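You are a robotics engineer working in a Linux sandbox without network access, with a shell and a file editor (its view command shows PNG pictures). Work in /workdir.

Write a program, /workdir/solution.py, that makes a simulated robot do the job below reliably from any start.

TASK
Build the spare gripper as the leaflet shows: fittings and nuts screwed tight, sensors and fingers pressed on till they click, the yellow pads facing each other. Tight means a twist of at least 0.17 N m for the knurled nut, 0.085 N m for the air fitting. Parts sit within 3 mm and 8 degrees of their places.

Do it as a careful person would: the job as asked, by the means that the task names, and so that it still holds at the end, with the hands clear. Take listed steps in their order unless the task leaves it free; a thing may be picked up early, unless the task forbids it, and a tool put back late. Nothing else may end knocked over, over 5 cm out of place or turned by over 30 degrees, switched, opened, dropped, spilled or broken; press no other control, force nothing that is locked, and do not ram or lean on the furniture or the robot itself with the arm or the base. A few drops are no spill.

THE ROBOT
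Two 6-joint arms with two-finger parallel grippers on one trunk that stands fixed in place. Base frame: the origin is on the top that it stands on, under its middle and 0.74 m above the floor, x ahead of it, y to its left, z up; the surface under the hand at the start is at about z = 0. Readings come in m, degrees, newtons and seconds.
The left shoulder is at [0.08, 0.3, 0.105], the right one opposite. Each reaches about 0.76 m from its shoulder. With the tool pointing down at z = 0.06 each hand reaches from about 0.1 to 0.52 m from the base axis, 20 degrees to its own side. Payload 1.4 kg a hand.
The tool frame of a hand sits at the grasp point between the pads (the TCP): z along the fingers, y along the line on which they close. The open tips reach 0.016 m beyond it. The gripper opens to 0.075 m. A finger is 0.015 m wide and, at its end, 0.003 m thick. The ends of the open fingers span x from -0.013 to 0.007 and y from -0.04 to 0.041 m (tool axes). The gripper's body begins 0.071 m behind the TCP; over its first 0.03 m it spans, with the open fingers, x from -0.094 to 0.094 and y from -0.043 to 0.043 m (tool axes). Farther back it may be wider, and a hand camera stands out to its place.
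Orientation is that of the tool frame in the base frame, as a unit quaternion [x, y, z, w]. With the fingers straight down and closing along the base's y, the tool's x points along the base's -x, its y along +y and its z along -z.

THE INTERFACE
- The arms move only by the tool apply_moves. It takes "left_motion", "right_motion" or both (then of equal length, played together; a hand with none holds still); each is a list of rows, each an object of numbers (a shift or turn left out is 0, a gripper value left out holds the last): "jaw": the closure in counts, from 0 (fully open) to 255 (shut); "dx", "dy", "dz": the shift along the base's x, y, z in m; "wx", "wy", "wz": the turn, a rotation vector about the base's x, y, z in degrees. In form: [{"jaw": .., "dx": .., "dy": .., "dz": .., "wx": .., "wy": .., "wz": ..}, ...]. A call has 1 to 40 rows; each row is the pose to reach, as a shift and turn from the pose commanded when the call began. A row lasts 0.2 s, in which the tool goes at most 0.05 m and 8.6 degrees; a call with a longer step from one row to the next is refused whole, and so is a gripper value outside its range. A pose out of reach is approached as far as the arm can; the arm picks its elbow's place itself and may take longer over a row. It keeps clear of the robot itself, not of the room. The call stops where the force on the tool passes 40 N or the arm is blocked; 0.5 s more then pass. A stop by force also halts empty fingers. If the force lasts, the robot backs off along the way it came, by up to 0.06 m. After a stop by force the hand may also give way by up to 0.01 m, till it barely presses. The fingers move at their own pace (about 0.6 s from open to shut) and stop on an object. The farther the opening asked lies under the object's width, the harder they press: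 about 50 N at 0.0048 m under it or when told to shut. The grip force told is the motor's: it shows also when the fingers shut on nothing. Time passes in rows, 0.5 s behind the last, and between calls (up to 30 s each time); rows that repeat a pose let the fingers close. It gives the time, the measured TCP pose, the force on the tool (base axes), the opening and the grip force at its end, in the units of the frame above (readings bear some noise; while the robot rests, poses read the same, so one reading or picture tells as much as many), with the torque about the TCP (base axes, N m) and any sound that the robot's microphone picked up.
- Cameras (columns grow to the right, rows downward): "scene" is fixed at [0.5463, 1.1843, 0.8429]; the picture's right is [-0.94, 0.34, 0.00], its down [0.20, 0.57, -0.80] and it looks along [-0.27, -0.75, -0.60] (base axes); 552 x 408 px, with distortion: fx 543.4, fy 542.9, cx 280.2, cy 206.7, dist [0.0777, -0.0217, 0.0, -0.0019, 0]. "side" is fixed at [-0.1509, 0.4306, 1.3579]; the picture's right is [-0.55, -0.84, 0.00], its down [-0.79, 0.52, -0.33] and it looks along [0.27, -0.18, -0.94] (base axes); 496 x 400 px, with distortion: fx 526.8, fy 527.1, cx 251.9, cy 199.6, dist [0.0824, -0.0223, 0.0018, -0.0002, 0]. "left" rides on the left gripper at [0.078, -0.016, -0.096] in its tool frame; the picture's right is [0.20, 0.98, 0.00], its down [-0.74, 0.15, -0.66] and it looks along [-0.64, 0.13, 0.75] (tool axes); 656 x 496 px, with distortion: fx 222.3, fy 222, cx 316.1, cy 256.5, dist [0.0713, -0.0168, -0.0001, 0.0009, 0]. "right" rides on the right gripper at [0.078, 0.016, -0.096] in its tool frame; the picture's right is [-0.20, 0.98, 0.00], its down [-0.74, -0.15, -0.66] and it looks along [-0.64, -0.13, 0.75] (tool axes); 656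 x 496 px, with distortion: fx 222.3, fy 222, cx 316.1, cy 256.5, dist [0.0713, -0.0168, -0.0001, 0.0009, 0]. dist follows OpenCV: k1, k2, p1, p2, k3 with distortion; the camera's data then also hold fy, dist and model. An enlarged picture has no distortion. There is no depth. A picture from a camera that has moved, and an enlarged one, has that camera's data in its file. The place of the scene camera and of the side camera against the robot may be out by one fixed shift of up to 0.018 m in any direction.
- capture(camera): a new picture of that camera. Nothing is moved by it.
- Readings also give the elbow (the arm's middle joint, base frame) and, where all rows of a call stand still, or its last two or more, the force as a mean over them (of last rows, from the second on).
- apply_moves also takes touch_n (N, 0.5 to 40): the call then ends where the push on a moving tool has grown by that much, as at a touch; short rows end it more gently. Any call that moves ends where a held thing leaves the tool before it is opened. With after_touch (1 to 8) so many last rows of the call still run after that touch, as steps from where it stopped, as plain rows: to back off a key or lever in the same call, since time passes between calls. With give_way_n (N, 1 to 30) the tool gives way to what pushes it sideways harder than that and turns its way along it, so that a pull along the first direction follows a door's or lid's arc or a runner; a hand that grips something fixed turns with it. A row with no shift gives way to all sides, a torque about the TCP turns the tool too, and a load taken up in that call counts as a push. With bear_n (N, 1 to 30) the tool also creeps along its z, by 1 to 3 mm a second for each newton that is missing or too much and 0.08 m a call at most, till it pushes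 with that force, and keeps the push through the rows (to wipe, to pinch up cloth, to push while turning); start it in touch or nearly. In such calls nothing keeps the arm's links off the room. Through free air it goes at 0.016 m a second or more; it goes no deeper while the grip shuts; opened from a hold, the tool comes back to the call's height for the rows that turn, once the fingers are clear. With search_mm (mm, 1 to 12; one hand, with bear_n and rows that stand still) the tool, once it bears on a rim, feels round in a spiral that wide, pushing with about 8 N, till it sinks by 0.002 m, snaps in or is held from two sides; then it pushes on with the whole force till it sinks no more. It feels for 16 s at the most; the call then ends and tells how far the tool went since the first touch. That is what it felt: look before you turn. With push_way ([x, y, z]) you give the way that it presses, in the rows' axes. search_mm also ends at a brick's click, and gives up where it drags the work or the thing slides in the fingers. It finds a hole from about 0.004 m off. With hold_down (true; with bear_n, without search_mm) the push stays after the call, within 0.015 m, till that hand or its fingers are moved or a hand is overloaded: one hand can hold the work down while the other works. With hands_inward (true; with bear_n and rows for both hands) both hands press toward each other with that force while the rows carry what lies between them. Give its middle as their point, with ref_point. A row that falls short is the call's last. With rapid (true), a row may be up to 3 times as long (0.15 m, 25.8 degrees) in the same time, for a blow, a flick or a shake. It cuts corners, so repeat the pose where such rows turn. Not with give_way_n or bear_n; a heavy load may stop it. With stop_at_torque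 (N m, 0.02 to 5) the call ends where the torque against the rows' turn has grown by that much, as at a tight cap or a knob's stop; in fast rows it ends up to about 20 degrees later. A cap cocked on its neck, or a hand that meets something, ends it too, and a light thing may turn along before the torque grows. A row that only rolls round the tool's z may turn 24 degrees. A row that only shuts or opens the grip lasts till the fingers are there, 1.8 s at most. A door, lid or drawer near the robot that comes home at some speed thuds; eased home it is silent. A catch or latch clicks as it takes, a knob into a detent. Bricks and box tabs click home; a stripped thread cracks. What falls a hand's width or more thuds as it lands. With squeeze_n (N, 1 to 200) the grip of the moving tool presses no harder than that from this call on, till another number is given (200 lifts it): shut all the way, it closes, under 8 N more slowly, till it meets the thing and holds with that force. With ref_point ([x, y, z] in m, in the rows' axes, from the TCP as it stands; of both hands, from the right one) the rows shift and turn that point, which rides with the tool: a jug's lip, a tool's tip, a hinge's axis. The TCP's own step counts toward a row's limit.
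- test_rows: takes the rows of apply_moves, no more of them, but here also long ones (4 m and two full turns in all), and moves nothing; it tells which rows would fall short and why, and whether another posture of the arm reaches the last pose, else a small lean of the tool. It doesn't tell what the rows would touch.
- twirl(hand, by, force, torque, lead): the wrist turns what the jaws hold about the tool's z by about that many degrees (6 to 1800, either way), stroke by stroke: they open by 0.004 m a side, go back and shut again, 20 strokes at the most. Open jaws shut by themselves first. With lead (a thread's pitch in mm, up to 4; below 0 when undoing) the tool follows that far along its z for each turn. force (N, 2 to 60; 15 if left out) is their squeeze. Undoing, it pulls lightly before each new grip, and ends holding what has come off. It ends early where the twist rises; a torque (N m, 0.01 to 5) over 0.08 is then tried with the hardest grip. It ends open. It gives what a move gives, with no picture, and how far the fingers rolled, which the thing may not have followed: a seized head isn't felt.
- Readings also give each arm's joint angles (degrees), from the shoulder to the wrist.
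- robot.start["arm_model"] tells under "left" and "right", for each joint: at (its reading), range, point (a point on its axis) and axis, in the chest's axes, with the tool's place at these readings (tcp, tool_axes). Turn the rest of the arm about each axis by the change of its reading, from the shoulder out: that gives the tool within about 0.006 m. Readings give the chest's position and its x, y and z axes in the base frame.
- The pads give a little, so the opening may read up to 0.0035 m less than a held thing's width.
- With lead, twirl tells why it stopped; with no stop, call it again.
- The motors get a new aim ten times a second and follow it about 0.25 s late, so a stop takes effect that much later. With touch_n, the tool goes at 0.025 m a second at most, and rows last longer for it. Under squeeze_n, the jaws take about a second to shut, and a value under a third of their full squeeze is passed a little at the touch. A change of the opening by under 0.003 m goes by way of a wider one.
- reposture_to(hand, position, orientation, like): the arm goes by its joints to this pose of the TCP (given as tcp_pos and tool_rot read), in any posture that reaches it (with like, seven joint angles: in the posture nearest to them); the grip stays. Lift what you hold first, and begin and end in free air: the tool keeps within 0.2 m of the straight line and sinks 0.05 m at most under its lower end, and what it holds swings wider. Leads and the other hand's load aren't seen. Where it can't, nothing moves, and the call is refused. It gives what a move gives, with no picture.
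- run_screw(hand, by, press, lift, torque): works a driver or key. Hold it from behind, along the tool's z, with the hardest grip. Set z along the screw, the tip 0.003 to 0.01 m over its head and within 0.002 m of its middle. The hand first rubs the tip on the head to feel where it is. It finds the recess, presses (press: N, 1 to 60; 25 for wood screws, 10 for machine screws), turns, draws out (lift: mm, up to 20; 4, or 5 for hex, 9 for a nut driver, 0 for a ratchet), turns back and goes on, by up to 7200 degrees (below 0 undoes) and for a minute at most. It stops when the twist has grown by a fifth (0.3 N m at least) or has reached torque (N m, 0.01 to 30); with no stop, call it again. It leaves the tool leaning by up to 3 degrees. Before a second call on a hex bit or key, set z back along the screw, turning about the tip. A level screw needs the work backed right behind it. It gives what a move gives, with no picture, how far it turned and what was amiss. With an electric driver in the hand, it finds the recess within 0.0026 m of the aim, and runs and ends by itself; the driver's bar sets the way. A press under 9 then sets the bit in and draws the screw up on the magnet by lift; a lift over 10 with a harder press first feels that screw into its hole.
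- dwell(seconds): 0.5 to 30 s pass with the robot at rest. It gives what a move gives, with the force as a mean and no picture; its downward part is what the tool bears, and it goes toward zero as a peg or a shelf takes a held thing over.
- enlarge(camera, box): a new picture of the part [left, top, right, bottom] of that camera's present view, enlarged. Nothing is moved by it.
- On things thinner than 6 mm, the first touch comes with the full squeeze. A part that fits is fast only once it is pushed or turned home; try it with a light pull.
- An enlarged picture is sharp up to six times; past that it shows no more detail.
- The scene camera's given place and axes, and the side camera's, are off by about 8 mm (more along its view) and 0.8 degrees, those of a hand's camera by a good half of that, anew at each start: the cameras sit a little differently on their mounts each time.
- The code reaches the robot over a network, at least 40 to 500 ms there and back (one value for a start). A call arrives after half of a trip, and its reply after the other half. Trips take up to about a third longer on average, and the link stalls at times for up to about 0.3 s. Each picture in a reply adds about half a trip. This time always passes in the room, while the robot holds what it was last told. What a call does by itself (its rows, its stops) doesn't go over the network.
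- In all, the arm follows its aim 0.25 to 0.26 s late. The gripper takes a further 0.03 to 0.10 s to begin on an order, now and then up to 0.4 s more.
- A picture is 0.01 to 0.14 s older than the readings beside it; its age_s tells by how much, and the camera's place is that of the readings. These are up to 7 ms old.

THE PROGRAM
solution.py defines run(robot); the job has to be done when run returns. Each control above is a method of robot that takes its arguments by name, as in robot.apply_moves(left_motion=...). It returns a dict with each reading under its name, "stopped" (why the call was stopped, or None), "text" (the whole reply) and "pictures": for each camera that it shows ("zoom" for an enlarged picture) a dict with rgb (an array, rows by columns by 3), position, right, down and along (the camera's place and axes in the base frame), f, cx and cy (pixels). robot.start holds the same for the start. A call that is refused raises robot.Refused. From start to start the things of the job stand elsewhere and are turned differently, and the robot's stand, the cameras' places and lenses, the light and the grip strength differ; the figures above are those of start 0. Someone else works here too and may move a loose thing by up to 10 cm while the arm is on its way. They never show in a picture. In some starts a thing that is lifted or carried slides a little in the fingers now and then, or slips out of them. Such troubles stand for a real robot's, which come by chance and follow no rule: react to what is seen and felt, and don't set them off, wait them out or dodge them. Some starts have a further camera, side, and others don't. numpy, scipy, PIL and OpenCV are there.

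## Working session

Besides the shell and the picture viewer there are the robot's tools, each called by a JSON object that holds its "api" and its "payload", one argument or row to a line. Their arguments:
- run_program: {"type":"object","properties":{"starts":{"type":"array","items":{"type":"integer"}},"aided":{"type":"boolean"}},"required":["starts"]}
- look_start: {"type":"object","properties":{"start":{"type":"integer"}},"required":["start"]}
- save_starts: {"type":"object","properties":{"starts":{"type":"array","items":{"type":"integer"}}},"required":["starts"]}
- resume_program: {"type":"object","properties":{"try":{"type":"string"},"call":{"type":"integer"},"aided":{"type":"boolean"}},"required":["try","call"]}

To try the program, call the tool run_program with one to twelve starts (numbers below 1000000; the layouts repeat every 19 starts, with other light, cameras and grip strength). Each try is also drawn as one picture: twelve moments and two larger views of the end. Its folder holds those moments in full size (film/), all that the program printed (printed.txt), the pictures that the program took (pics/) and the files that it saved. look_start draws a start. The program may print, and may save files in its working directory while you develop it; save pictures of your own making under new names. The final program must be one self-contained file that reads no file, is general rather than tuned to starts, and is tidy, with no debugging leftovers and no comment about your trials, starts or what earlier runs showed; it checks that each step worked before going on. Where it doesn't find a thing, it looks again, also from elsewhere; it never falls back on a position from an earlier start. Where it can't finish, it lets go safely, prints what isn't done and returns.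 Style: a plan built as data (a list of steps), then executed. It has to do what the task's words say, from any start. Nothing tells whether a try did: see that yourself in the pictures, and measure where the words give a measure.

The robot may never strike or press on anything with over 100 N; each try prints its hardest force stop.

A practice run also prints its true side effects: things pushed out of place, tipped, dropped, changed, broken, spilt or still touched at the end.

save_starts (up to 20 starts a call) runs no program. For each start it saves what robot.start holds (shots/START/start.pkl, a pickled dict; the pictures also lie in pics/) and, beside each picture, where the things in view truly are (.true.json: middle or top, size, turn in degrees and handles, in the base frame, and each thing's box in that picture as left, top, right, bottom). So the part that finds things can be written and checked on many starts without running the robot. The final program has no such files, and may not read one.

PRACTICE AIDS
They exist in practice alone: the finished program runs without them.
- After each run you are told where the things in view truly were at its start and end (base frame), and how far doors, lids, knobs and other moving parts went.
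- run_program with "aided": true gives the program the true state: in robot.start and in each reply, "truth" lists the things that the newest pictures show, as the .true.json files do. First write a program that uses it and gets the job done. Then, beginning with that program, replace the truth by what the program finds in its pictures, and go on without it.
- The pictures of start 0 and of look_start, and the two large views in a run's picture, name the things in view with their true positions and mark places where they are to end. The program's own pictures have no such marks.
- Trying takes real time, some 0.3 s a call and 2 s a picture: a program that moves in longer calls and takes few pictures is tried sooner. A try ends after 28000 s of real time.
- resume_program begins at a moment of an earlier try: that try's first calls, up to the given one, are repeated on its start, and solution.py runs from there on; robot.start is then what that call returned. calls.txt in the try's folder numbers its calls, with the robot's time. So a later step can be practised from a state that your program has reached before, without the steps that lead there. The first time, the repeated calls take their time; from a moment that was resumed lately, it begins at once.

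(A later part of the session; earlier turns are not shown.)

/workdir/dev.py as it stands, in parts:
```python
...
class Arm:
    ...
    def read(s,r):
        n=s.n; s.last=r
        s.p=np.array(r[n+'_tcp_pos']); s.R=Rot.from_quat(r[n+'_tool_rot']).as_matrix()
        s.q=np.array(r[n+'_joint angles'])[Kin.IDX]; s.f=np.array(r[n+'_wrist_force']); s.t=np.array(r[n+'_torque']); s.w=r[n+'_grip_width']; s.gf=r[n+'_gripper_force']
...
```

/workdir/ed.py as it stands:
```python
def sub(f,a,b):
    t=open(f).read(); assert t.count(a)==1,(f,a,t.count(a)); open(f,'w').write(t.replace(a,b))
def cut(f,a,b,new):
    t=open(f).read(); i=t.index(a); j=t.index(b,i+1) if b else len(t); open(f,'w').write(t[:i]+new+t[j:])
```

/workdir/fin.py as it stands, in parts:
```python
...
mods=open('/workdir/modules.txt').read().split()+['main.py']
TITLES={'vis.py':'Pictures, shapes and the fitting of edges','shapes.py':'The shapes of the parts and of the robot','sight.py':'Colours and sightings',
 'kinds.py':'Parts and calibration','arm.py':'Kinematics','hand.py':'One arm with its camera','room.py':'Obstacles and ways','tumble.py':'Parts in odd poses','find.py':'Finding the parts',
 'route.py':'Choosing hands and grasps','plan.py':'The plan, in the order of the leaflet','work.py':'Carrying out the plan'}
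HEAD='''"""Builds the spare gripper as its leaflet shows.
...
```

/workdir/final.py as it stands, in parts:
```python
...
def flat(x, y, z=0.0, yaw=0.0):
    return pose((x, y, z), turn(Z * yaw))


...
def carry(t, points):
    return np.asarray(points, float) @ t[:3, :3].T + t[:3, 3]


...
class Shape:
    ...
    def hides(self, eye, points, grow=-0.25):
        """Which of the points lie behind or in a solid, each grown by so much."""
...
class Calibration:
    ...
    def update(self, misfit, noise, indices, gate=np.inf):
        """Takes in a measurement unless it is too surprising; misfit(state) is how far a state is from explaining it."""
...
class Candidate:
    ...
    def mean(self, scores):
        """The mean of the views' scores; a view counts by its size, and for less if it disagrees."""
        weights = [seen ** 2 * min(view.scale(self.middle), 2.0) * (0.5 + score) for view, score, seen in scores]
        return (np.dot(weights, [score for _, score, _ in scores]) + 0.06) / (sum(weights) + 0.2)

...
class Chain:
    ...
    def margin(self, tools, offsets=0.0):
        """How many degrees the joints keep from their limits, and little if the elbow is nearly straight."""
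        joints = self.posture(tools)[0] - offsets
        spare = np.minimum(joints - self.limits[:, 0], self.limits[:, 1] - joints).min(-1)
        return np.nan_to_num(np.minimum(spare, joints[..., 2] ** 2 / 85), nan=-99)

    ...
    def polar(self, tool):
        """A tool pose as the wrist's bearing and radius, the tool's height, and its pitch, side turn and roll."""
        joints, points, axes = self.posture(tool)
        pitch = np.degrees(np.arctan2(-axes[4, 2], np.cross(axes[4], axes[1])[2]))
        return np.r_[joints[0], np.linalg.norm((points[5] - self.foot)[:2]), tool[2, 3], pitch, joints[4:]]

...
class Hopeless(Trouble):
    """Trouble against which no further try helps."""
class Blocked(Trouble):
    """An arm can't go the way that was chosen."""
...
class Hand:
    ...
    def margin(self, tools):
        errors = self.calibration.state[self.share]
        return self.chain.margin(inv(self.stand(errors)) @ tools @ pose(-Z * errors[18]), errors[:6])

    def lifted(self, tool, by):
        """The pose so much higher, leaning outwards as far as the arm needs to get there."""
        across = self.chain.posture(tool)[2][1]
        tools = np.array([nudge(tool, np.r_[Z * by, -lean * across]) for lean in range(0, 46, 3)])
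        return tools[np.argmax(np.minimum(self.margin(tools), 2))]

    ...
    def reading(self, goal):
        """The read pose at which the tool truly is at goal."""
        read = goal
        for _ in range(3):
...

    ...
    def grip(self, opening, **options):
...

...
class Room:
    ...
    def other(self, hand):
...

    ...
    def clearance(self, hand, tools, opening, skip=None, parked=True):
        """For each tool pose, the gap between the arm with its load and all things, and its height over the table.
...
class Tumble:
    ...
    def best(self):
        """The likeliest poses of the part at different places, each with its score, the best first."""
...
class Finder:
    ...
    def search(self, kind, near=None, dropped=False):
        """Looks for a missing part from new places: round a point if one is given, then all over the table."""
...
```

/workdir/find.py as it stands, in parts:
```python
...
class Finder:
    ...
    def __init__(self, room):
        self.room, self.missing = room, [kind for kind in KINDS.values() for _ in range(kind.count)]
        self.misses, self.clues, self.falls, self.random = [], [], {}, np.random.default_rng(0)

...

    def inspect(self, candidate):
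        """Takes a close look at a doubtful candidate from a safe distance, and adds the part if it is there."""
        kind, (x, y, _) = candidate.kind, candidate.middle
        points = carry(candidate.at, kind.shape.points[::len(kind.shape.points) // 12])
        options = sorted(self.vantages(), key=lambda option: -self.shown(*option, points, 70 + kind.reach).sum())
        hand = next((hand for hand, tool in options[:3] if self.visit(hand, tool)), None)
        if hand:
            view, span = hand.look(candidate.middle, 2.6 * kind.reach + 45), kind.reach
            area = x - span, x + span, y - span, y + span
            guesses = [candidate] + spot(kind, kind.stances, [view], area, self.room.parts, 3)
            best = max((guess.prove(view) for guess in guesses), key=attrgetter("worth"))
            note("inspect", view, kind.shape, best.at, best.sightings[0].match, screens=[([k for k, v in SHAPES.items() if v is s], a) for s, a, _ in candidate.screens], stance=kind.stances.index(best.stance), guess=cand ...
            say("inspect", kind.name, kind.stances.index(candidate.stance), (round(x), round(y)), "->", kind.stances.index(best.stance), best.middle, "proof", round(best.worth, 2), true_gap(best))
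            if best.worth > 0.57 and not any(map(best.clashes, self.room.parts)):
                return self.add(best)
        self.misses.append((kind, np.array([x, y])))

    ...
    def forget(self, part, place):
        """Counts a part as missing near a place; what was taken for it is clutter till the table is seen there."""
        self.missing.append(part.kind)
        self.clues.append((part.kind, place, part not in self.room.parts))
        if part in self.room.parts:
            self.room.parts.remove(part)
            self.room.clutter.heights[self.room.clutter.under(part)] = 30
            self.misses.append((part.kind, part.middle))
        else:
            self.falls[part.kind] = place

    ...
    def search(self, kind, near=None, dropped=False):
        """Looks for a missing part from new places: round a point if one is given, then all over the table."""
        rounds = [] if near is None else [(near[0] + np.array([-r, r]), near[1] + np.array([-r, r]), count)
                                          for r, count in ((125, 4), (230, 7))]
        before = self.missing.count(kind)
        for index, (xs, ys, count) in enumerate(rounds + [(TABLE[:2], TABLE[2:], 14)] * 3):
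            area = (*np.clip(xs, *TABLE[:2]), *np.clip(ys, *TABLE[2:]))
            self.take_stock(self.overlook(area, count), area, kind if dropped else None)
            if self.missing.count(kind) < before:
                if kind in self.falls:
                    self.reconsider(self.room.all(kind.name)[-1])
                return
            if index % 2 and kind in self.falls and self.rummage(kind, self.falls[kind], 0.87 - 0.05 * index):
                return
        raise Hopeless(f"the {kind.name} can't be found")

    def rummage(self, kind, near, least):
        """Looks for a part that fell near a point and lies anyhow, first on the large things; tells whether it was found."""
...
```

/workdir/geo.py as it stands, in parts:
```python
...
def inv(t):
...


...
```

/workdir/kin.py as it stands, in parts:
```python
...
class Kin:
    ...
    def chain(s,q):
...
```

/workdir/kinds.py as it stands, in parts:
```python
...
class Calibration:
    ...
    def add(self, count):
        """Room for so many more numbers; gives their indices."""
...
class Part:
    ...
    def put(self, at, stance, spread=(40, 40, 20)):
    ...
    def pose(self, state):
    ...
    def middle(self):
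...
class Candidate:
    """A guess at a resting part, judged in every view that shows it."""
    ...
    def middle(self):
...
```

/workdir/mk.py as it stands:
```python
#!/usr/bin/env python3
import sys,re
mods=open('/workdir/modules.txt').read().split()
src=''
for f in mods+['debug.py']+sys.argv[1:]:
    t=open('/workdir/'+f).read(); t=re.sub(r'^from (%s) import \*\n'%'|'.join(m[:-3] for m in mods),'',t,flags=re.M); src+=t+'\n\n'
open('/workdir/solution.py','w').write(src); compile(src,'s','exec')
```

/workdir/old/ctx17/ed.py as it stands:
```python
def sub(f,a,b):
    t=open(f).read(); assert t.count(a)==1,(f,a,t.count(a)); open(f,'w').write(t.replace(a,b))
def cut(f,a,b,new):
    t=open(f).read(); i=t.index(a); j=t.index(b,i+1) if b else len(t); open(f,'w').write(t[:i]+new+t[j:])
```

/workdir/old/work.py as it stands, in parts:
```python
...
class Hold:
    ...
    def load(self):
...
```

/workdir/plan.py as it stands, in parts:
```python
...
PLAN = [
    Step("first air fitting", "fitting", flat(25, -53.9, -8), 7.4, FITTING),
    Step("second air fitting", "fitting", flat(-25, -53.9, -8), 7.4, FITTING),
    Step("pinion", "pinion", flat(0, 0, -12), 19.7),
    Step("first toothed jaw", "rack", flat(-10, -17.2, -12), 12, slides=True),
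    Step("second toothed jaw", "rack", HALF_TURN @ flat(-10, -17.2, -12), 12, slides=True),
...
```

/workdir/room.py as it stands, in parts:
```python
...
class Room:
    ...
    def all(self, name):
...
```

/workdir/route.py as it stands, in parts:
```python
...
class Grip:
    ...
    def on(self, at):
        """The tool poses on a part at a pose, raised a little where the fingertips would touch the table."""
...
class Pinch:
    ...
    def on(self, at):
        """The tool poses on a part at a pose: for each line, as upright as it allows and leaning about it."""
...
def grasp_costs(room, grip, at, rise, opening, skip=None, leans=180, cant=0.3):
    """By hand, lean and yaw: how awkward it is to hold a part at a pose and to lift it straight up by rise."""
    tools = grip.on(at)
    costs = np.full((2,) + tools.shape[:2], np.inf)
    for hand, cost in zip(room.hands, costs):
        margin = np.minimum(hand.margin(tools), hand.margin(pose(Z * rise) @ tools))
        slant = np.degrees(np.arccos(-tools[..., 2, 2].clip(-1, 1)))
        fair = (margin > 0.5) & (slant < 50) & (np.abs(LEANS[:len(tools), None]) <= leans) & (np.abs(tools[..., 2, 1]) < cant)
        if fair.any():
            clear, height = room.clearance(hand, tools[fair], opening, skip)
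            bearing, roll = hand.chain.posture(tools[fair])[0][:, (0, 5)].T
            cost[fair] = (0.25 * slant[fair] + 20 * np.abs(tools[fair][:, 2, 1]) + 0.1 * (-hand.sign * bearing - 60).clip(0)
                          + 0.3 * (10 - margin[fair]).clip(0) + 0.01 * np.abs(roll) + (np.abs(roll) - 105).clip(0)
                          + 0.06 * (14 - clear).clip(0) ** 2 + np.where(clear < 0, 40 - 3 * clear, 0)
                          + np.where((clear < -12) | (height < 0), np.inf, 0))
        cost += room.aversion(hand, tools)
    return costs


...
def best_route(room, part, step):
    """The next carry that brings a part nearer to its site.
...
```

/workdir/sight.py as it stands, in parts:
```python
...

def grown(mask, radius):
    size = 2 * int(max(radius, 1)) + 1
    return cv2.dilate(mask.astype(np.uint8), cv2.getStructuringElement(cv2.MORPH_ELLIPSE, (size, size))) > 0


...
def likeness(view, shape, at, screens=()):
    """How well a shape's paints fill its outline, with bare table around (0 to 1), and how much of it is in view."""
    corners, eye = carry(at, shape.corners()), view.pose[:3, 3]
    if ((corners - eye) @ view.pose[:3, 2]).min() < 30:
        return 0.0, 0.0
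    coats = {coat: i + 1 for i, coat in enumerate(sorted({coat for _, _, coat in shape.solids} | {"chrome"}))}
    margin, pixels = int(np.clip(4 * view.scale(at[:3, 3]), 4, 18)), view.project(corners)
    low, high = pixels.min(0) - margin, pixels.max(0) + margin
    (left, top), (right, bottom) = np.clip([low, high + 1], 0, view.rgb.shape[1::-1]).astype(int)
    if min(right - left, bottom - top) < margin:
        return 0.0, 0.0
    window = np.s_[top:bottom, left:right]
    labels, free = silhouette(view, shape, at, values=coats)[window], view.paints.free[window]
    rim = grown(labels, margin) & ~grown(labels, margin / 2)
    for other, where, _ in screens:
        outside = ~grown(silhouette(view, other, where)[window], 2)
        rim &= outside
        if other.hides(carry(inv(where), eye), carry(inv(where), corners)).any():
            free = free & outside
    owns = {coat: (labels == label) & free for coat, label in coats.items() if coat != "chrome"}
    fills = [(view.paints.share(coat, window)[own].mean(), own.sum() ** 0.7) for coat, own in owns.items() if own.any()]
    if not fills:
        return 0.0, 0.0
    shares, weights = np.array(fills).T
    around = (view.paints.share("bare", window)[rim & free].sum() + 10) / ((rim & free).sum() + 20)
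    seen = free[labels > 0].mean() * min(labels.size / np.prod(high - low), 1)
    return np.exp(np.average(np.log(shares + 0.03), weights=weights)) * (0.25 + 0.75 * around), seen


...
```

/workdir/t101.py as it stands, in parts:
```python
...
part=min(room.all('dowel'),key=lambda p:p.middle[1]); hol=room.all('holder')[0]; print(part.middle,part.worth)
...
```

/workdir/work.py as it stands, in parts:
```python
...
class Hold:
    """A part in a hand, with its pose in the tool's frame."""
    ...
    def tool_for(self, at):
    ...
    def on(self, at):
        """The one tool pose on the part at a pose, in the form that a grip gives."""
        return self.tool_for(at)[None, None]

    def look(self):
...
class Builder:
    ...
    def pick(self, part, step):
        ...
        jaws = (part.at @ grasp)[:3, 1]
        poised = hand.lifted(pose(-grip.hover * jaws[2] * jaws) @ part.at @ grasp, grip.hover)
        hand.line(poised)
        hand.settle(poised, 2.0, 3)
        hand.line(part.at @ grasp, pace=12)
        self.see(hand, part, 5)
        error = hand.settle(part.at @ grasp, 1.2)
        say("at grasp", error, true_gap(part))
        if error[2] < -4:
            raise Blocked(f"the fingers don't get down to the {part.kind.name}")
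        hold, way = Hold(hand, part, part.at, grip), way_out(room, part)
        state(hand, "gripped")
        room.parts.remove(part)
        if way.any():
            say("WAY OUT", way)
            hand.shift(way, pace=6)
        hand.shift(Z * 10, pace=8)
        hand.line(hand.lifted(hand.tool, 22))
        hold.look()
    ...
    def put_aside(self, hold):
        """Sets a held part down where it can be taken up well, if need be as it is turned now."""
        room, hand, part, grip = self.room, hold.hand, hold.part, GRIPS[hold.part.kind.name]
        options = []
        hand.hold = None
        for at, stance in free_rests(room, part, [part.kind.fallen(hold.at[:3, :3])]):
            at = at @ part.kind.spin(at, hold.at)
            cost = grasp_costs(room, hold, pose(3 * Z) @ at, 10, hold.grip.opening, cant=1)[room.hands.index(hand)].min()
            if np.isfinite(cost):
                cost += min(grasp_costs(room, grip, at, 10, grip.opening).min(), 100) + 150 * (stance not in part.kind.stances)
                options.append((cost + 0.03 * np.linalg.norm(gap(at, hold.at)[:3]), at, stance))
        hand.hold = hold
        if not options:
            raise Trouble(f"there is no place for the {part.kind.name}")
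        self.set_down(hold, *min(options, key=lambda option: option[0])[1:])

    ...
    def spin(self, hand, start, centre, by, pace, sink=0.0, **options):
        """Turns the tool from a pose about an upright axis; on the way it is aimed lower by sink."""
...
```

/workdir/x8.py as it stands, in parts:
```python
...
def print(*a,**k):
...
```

```bash
cd /workdir && export OMP_NUM_THREADS=1 && python - <<'E'
from ed import *
sub('route.py',"+ 0.3 * (10 - margin[fair]).clip(0) + 0.01 * np.abs(roll) + (np.abs(roll) - 105).clip(0)","+ np.interp(margin[fair], (0, 6, 10), (22, 1.2, 0)) + 0.01 * np.abs(roll) + (np.abs(roll) - 105).clip(0)")
sub('sight.py',"""        if other.hides(carry(inv(where), eye), carry(inv(where), corners)).any():
            free = free & outside
""","""        hidden = other.hides(carry(inv(where), eye), carry(inv(where), corners))
        if hidden.any():
            free = free & (outside | hull(pixels[~hidden] - (left, top), free.shape))
""")
sub('sight.py',"""def grown(mask, radius):""","""def hull(pixels, size):
    canvas = np.zeros(size, np.uint8)
    if len(pixels):
        cv2.fillConvexPoly(canvas, cv2.convexHull(pixels.astype(np.int32)), 1)
    return canvas > 0


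def grown(mask, radius):""")
sub('work.py',"""        if error[2] < -4:
            raise Blocked(f"the fingers don't get down to the {part.kind.name}")
        hold, way""","""        if error[2] < -4 or np.linalg.norm(error[:2]) > 3.5:
            raise Blocked(f"the fingers don't get round the {part.kind.name}")
        hold, way""")
E
./mk.py x13.py; (python t103.py 0 new & python t103.py 1 new; wait); python - <<'E'
import pickle
o,n={},{}
for i in (0,1): o.update(pickle.load(open(f'/tmp/r_old_{i}.pk','rb'))); n.update(pickle.load(open(f'/tmp/r_new_{i}.pk','rb')))
for k,v in sorted(o.items()):
    if v[2:]!=n[k][2:] or n[k][4]<5: print(k,v,'->',n[k][1:])
E
python t101.py | tail -4
```

```text
('034_start210', 2, (515, -207, 13)) ('pinion', 8, 'right', 7, 17.4, 5.9, 15.6, False) -> (10, 'right', 15, 33.5, 19.4, 28.4, False)
('034_start210', 3, (300, 210, 18)) ('rack', 2, 'left', 0, 31.5, 6.2, 34.9, False) -> (4, 'left', 7, 38.1, 14.7, 31.9, False)
('034_start210', 3, (435, 381, 18)) ('rack', 3, 'left', 0, 20.8, 6.2, 35.5, False) -> (5, 'left', 7, 28.1, 15.4, 17.3, False)
('034_start211', 8, (308, -136, 9)) ('nut', 3, 'left', 0, 3.9, 19.4, 13.9, False) -> (10, 'left', 0, 3.9, 19.4, 13.9, False)
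('034_start212', 3, (466, 336, 18)) ('rack', 4, 'left', 0, 22.3, 4.2, 52.3, False) -> (5, 'left', 7, 20.8, 13.9, 57.2, False)
('034_start212', 12, (214, 327, 34)) ('finger', 8, 'left', 7, 31.1, 4.5, 11.5, False) -> (12, 'left', 15, 28.2, 17.7, 7.7, False)
('034_start214', 0, (260, -120, 19)) ('fitting', 3, 'left', 0, 1.9, 11.3, 14.3, False) -> (11, 'left', 7, 9.5, 22.1, 17.7, False)
('034_start214', 5, (489, -106, 14)) ('dowel', 40, 'right', 0, 2.4, 20.4, 1.8, True) -> (42, 'right', 7, 16.5, 31.1, 1.3, True)
('034_start214', 10, (324, -112, 24)) ('sensor', 9, 'left', 0, 2.6, 20.5, 35.4, False) -> (12, 'left', 7, 7.7, 13.1, 28.4, False)
('036_start304', 0, (526, -67, 19)) ('fitting', 35, 'right', 15, 3.6, 48.7, 22.1, True) -> (38, 'right', 25, 28.6, 49.7, 32.0, True)
('036_start304', 5, (229, -190, 14)) ('dowel', 11, 'right', 7, 26.6, 3.2, 25.7, False) -> (14, 'left', 7, 7.6, 11.1, 18.2, False)
('036_start305', 3, (300, 210, 18)) ('rack', 2, 'left', 0, 31.7, 6.1, 34.9, False) -> (4, 'left', 7, 38.3, 14.4, 32.0, False)
('036_start305', 3, (435, 380, 18)) ('rack', 3, 'left', 0, 21.0, 6.1, 30.6, False) -> (5, 'left', 7, 28.3, 15.2, 15.5, False)
('036_start305', 12, (231, 223, 34)) ('finger', 7, 'left', 7, 32.0, 6.0, 67.7, False) -> (10, 'left', 15, 32.9, 19.1, 62.7, False)
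('036_start306', 8, (307, -136, 9)) ('nut', 3, 'left', 0, 4.2, 19.5, 12.9, False) -> (8, 'left', 0, 4.2, 19.5, 12.9, False)
('036_start307', 3, (467, 336, 18)) ('rack', 4, 'left', 0, 22.4, 3.5, 52.3, False) -> (5, 'left', 7, 20.9, 13.4, 57.2, False)
('036_start307', 12, (214, 327, 34)) ('finger', 8, 'left', 7, 31.2, 3.9, 11.3, False) -> (12, 'left', 15, 27.9, 17.3, 7.4, False)
('036_start309', 0, (259, -121, 19)) ('fitting', 3, 'left', 0, 2.2, 11.6, 14.3, False) -> (11, 'left', 7, 9.7, 22.3, 17.1, False)
('036_start309', 5, (485, -106, 14)) ('dowel', 85, 'right', 0, 4.1, 32.2, -0.6, True) -> (87, 'right', 7, 17.2, 40.2, -0.5, True)
('036_start309', 10, (323, -113, 24)) ('sensor', 9, 'left', 0, 3.4, 21.3, 34.4, False) -> (12, 'left', 7, 8.3, 14.2, 27.4, False)
('036_start311', 12, (424, 557, 34)) ('finger', 31, 'left', 0, 4.7, 16.7, 81.0, True) -> (33, 'left', 7, 19.5, 35.9, 85.8, True)
('036_start313', 8, (498, -184, 9)) ('nut', 15, 'right', 7, 18.2, 2.3, 24.7, False) -> (17, 'right', 15, 33.5, 9.1, 29.4, False)
('036_start314', 2, (233, -173, 13)) ('pinion', 10, 'left', 7, 1.8, 16.7, 23.1, False) -> (12, 'left', 7, 6.0, 16.7, 27.9, False)
('036_start314', 10, (206, -215, 24)) ('sensor', 24, 'left', 15, 3.2, 12.9, 10.8, False) -> (30, 'left', 25, 5.1, 11.5, 11.9, False)
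('036_start314', 10, (479, -67, 24)) ('sensor', 23, 'left', 25, 3.5, 43.8, 11.8, False) -> (31, 'left', 25, 3.5, 43.8, 11.8, False)
('036_start314', 12, (508, 438, 34)) ('finger', 13, 'left', 7, 1.5, 17.3, 30.3, False) -> (27, 'left', 7, 1.5, 17.3, 30.3, False)
('036_start315', 5, (497, -32, 14)) ('dowel', 17, 'right', 15, 0.9, 29.0, 7.6, False) -> (18, 'right', 25, 26.9, 44.8, 20.7, False)
('036_start315', 10, (117, -192, 24)) ('sensor', 19, 'right', 7, 20.9, 3.4, 12.6, False) -> (21, 'right', 15, 18.4, 5.8, 17.7, False)
('048_start366', 0, (260, -121, 19)) ('fitting', 3, 'left', 0, 1.6, 11.4, 14.3, False) -> (11, 'left', 7, 8.9, 22.1, 17.1, False)
('048_start366', 5, (488, -103, 14)) ('dowel', 45, 'right', 0, 1.5, 35.0, 0.1, True) -> (46, 'right', 7, 15.9, 41.4, 0.2, True)
('048_start366', 10, (323, -113, 24)) ('sensor', 9, 'left', 0, 2.6, 20.6, 23.4, False) -> (12, 'left', 7, 7.8, 13.1, 20.0, False)
('048_start368', 5, (426, -45, 14)) ('dowel', 9, 'left', 0, 2.5, 20.8, 8.2, False) -> (10, 'left', 7, 12.2, 12.0, 8.6, False)
468 [-2.8  3.9  0.7] match 0.61 worth 0.39 proof 0.29 like 0.25 159
468 [-3.2  5.3  0.1] match 0.45 worth 0.31 proof 0.26 like 0.22 157
468 [-0.8 -1.7 -1.5] match 0.37 worth 0.22 proof 0.28 like 0.12 205
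468 [-1.2  0.1  2.3] match 0.42 worth 0.33 proof 0.32 like 0.25 206
```

```bash
cd /workdir && python - <<'E'
import glob,re,collections,numpy as np
st=collections.defaultdict(list)
for f in sorted(glob.glob('runs/03[4-9]*/log.txt')+glob.glob('runs/04*/log.txt')):
    lean=None;n=0;kind=None;errs=[]
    for l in open(f):
        m=re.search(r'\] see (\w+)',l)
        if m: kind=m[1]
        m=re.search(r'route (\w+) \S+ lean (\d+)',l)
        if m: lean=int(m[2]); n=0; errs=[]
        if '] try ' in l: n+=1
        if '] CHECK' in l and n:
            st[kind,lean].append(n)
            if f[5:17] in('036_start305','034_start212','036_start307','034_start210') and kind in('rack','finger'): print(f[5:17],kind,lean,n)
            n=0
for k,v in sorted(st.items(),key=str): print(k,len(v),round(np.mean(v),2),max(v))
E
```

```text
034_start210 rack 0 1
034_start210 rack 0 1
034_start210 finger 7 1
034_start210 finger 7 1
034_start212 rack 0 1
034_start212 rack 0 1
034_start212 rack 25 1
034_start212 finger 7 4
036_start305 rack 0 1
036_start305 rack 0 1
036_start305 finger 7 1
036_start305 finger 0 2
036_start307 rack 0 1
036_start307 rack 25 1
036_start307 finger 0 1
036_start307 finger 0 2
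('cover', 0) 18 1.11 2
('cover', 15) 3 1.33 2
('cover', 25) 1 2.0 2
('cover', 7) 3 2.0 4
('dowel', 0) 38 1.29 3
('dowel', 25) 3 1.0 1
('dowel', 7) 4 1.25 2
('finger', 0) 21 1.71 6
('finger', 25) 2 1.0 1
('finger', 7) 12 1.5 4
('fitting', 0) 32 1.25 3
('fitting', 15) 3 1.0 1
('fitting', 7) 2 1.0 1
('nut', 0) 32 3.22 13
('nut', 25) 2 1.0 1
('nut', 7) 5 3.4 6
('pinion', 0) 21 1.05 2
('pinion', 15) 4 2.25 6
('pinion', 25) 1 1.0 1
('pinion', 7) 5 1.6 3
('rack', 0) 56 1.59 12
('rack', 15) 7 1.0 1
('rack', 25) 4 1.5 3
('rack', 7) 2 1.0 1
('sensor', 0) 31 1.48 4
('sensor', 15) 2 2.0 2
('sensor', 25) 2 1.5 2
('sensor', 7) 2 1.5 2
```

```bash
cd /workdir && grep -h "\] inspect" runs/03[4-9]*/log.txt runs/04*/log.txt | head -3; python - <<'E'
import glob,re,collections,numpy as np
T=collections.defaultdict(list);F=collections.defaultdict(list)
for f in sorted(glob.glob('runs/03[4-9]*/log.txt')+glob.glob('runs/04*/log.txt')):
    for l in open(f):
        m=re.search(r'\] inspect (\w+) .*-> (\d) .* proof (\S+) true \[(.*?)\]',l)
        if m:
            g=np.linalg.norm([float(x) for x in m[4].split()])
            (T if g<12 else F)[m[1],m[2]].append(float(m[3]))
for k in sorted(set(T)|set(F)): print(k,'true',len(T[k]),sorted(T[k])[:6],'false',len(F[k]),sorted(F[k])[-8:])
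E
```

```text
[40 91s] inspect dowel 0 (477, -74) -> 0 [476.53 -73.09  15.63] proof 0.77 true [1.5 0.1] yaw -164.0 tilt 0
[42 97s] inspect dowel 0 (316, -270) -> 0 [ 313.82 -270.13   15.77] proof 0.8 true [1.2 2.1] yaw -79.0 tilt 0
[163 302s] inspect fitting 1 (275, -222) -> 1 [ 269.6  -221.16    8.42] proof 0.7 true [-0.6  1.2] yaw 163.0 tilt 90
('cover', '0') true 2 [0.59, 0.7] false 0 []
('cover', '1') true 1 [0.87] false 1 [0.46]
('dowel', '0') true 64 [0.63, 0.64, 0.65, 0.66, 0.67, 0.67] false 41 [0.46, 0.46, 0.46, 0.47, 0.49, 0.5, 0.53, 0.63]
('dowel', '1') true 1 [0.67] false 41 [0.44, 0.45, 0.46, 0.46, 0.48, 0.48, 0.54, 0.59]
('finger', '0') true 18 [0.71, 0.77, 0.81, 0.83, 0.85, 0.87] false 8 [0.32, 0.33, 0.36, 0.37, 0.41, 0.47, 0.48, 0.49]
('finger', '1') true 1 [0.81] false 2 [0.23, 0.32]
('finger', '2') true 7 [0.73, 0.76, 0.78, 0.78, 0.8, 0.8] false 1 [0.49]
('finger', '3') true 0 [] false 1 [0.27]
('fitting', '0') true 11 [0.71, 0.77, 0.8, 0.81, 0.81, 0.82] false 1 [0.27]
('fitting', '1') true 7 [0.34, 0.66, 0.7, 0.72, 0.75, 0.77] false 1 [0.36]
('housing', '0') true 7 [0.77, 0.82, 0.83, 0.89, 0.93, 0.97] false 0 []
('nut', '0') true 5 [0.62, 0.78, 0.82, 0.9, 0.9] false 1 [0.38]
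('nut', '1') true 2 [0.79, 0.79] false 0 []
('rack', '0') true 0 [] false 53 [0.47, 0.47, 0.48, 0.48, 0.49, 0.49, 0.5, 0.52]
('rack', '1') true 0 [] false 13 [0.32, 0.33, 0.34, 0.35, 0.35, 0.36, 0.38, 0.46]
('rack', '2') true 0 [] false 3 [0.24, 0.3, 0.35]
('sensor', '0') true 5 [0.69, 0.8, 0.85, 0.86, 0.86] false 1 [0.4]
('sensor', '1') true 3 [0.74, 0.77, 0.79] false 1 [0.15]
```

```bash
cd /workdir && export OMP_NUM_THREADS=1 && python - <<'E'
from ed import *
sub('route.py',"np.interp(margin[fair], (0, 6, 10), (22, 1.2, 0))","np.interp(margin[fair], (0, 5, 10), (20, 1.5, 0))")
sub('work.py','''        """The one tool pose on the part at a pose, in the form that a grip gives."""
        return self.tool_for(at)[None, None]
''','''        """The tool poses on the part at a pose or at one that looks the same, in the form that a grip gives."""
        spins = [self.part.kind.spin(at, flat(0, 0, 0, yaw) @ self.at) for yaw in range(0, 360, 30)]
        return self.tool_for(at @ np.array([spins]))
''')
sub('work.py','''            at = at @ part.kind.spin(at, hold.at)
            cost = grasp_costs(room, hold, pose(3 * Z) @ at, 10, hold.grip.opening, cant=1)[room.hands.index(hand)].min()
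            if np.isfinite(cost):
''','''            costs = grasp_costs(room, hold, pose(3 * Z) @ at, 10, hold.grip.opening, cant=1)[room.hands.index(hand), 0]
            at, cost = hold.on(at)[0, costs.argmin()] @ hold.grasp, costs.min()
            if np.isfinite(cost):
''')
sub('find.py','''    def inspect(self, candidate):
        """Takes a close look at a doubtful candidate from a safe distance, and adds the part if it is there."""''','''    def inspect(self, candidate, least=0.57):
        """Takes a close look at a doubtful candidate from a safe distance; if the part is there, adds it and tells so."""''')
sub('find.py','''            if best.worth > 0.57 and not any(map(best.clashes, self.room.parts)):
                return self.add(best)
''','''            if best.worth > least and not any(map(best.clashes, self.room.parts)):
                self.add(best)
                return True
''')
sub('find.py','''        self.misses, self.clues, self.falls, self.random = [], [], {}, np.random.default_rng(0)''','''        self.misses, self.clues, self.falls, self.lost, self.random = [], [], {}, {}, np.random.default_rng(0)''')
sub('find.py','''            self.misses.append((part.kind, part.middle))
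        else:''','''            self.misses.append((part.kind, part.middle))
            self.lost[part.kind] = part
        else:''')
sub('find.py','''                return
        raise Hopeless(f"the {kind.name} can't be found")
''','''                return
            if index > 1 and kind in self.lost and self.look_again(self.lost[kind]):
                return
        raise Hopeless(f"the {kind.name} can't be found")

    def look_again(self, part):
        """Tells whether a lost part that is nowhere else is still where it was, though hard to make out."""
        return any(self.inspect(Candidate(part.kind, part.stance, part.at, [], self.room.parts), least)
                   for least in (0.5, 0.46, 0.42, 0.42))
''')
E
grep -n "def spin" -A12 kinds.py; grep -n "np.interp(margin" route.py | awk '{print length($0)}'
./mk.py x13.py; cat > t104.py <<'E'
from off import *
import time
B=load('runs/048_start368/ck_s.pk')[1]; room=B.room
B.set_down=lambda hold,at,stance: print('   ->',carry(at,hold.part.kind.middle).round(),(hold.part.kind.stances+[stance]).index(stance),'polar',hold.hand.chain.polar(hold.tool_for(at)).round())
part=room.all('pinion')[0]; print(part.middle,[(p.kind.name,p.middle.round()) for p in room.parts if p.middle[1]>250])
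for xy in ((126,371),(135,360),(150,340),(120,390),(160,300)):
    part.put(flat(*xy,0,0),part.stance)
    r=best_route(room,part,PLAN[2]); print(xy,r.cost,r.goal is None,r.hand.chain.polar(part.at@r.grasp).round(),room.clearance(r.hand,(part.at@r.grasp)[None],r.grip.opening,part))
    if np.isinf(r.cost): continue
    hand=r.hand; keep=hand.read; hand.read=hand.reading(hand.lifted(part.at@r.grasp,32))
    hold=Hold.__new__(Hold); hold.hand,hold.part,hold.grip,hold.grasp=hand,part,r.grip,inv(r.grasp); hand.hold=hold; room.parts.remove(part)
    t=time.process_time()
    try: B.put_aside(hold)
    except Trouble as e: print('  ',e)
    print(time.process_time()-t)
    hand.hold=None; room.parts.append(part); hand.read=keep
E
python t104.py; python t100.py
```

```text
28:    def spins(self, stance):
29-        """The turns about its own axis by which a part may have been mistaken from afar."""
30-        return {60: (0, -20, 20), 360: (0, -25, 25, 180)}.get(self.period, (0,)) if stance.upright else (0,)
31-
32:    def spin(self, at, like):
33-        """The turn about the part's own axis that changes nothing of its looks and brings a pose nearest to another."""
34-        angle = yaw_of(inv(at) @ like)
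35-        return flat(0, 0, 0, angle - (wrap(angle, self.period) if self.period else 0))
36-
37-
38-KINDS = {kind.name: kind for kind in (
39-    Kind("housing", 1, housing_shape(), "grey", 360, [TOP]),
40-    Kind("cover", 1, cover_shape(), "orange", 180, [12.0, 0.0]),
41-    Kind("holder", 1, holder_shape(), "grey", 180),
42-    Kind("sensor", 2, sensor_shape(), "yellow", 0, falls=[90 * Y]),
43-    Kind("fitting", 2, fitting_shape(), "blue", 60, falls=[90 * X]),
44-    Kind("nut", 2, nut_shape(), "brass", 0, falls=[90 * Y, 180 * Y]),
133
[176.6  267.83  13.  ] [('cover', array([373., 373.,  16.])), ('cover rest', array([373., 372.,   6.])), ('pinion', array([177., 268.,  13.])), ('finger', array([144., 413.,  34.])), ('finger', array([424., 557.,  34.])), ('rack', array([334., 522.,  18.]))]
(126, 371) 113.71890838674513 False [ 64. 227.  28.  34.  -7.   9.] (array([-2.67]), array([13.13]))
   -> [130. 165.  13.] 0 polar [-68. 288.  28.  35.   4.  -5.]
1.8846086489999998
(135, 360) 65.22437589298895 False [ 63. 166.  30.  13.  -7.  26.] (array([-0.58]), array([13.63]))
   -> [130. 165.  13.] 0 polar [-32. 172.  30.   7. -13.  61.]
1.6098566799999996
(150, 340) 54.05419144222354 False [ 36. 232.  28.  35.  -5.   7.] (array([4.84]), array([13.13]))
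   -> [130. 165.  13.] 0 polar [-68. 288.  28.  35.   4.  -5.]
1.9113923789999996
(120, 390) 65.32341680671435 False [ 50. 263.  27.  45.   3.  -3.] (array([2.66]), array([6.59]))
   -> [130. 165.  13.] 0 polar [-115.  193.   27.   33.   33.  -40.]
1.9478740189999995
(160, 300) 16.859184178268837 False [ 28. 163.  30.  13.  -8.  31.] (array([3.93]), array([13.63]))
   -> [130. 165.  13.] 0 polar [-32. 172.  30.   7. -13.  61.]
1.5976137599999998
housing [360]; cover [180, 180]; holder [180]; sensor [0, 360]; fitting [0, 360]; nut [0, 360, 0]; pinion [0, 360, 0]; finger [360, 360, 360, 360]; rack [360, 360, 360]; dowel [0, 360]; 
pinion tilt 90.0   -> [ 250. -225.   10.] 1 slant 0.0
pinion tilt 180.0   -> [ 250. -225.   13.] 2 slant 0.0
pinion tilt 180.0   -> [ 250. -225.   13.] 2 slant 0.0
pinion tilt 140.0   -> [ 250. -225.   13.] 2 slant 40.0
nut tilt 90.0   -> [ 250. -225.   12.] 1 slant 1.0
nut tilt 180.0   -> [ 250. -225.    9.] 2 slant 0.0
nut tilt 180.0   -> [ 250. -225.    9.] 2 slant 0.0
nut tilt 140.0   -> [ 250. -225.    9.] 2 slant 25.0
rack tilt 90.0   -> [ 250. -225.    7.] 1 slant 35.0
rack tilt 90.0   -> [ 250. -225.    7.] 2 slant 15.0
rack tilt 180.0   -> [ 250. -225.   18.] 3 slant 0.0
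rack tilt 140.0   -> [ 250. -225.   16.] 3 slant 40.0
fitting tilt 90.0   -> [ 250. -225.    9.] 1 slant 0.0
fitting tilt 180.0   -> [ 250. -225.   17.] 2 slant 0.0
fitting tilt 140.0   -> [ 250. -225.   18.] 2 slant 15.0
finger tilt 90.0   -> [ 250. -225.   10.] 1 slant 25.0
finger tilt 90.0   -> [ 250. -225.   10.] 2 slant 0.0
finger tilt 90.0   -> [ 250. -225.   19.] 3 slant 0.0
finger tilt 180.0   -> [ 250. -225.   34.] 4 slant 0.0
finger tilt 140.0   -> [ 250. -225.   28.] 4 slant 15.0
cover tilt 0.0   -> [ 250. -225.    4.] 1 slant 25.0
cover no pinch
cover no pinch
dowel tilt 90.0   -> [ 250. -225.    5.] 1 slant 0.0
dowel tilt 180.0   -> [ 250. -225.   14.] 2 slant 0.0
dowel tilt 140.0   -> [ 250. -225.    5.] 1 slant 25.0
sensor tilt 90.0   -> [ 250. -225.    8.] 1 slant 0.0
sensor tilt 180.0   -> [ 250. -225.   23.] 2 slant 0.0
sensor tilt 140.0   -> [ 250. -225.   21.] 2 slant 0.0
0.6610153000000025
```

```bash
cd /workdir && export OMP_NUM_THREADS=1 && python - <<'E'
from ed import *
sub('route.py','''                          + np.interp(margin[fair], (0, 5, 10), (20, 1.5, 0)) + 0.01 * np.abs(roll) + (np.abs(roll) - 105).clip(0)
''','''                          + np.interp(margin[fair], (0, 5, 10), (20, 1.5, 0))
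                          + 0.01 * np.abs(roll) + (np.abs(roll) - 105).clip(0)
''')
E
./fin.py && python -c "import ast;ast.parse(open('solution.py').read())" && wc -l solution.py && cp solution.py old/ctx17/final_049.py
```

```text
unused total in overlay
unused total in overlay
unused score in sweep
unused score in sweep
undefined set()
2456 lines; long: []
2455 solution.py
```

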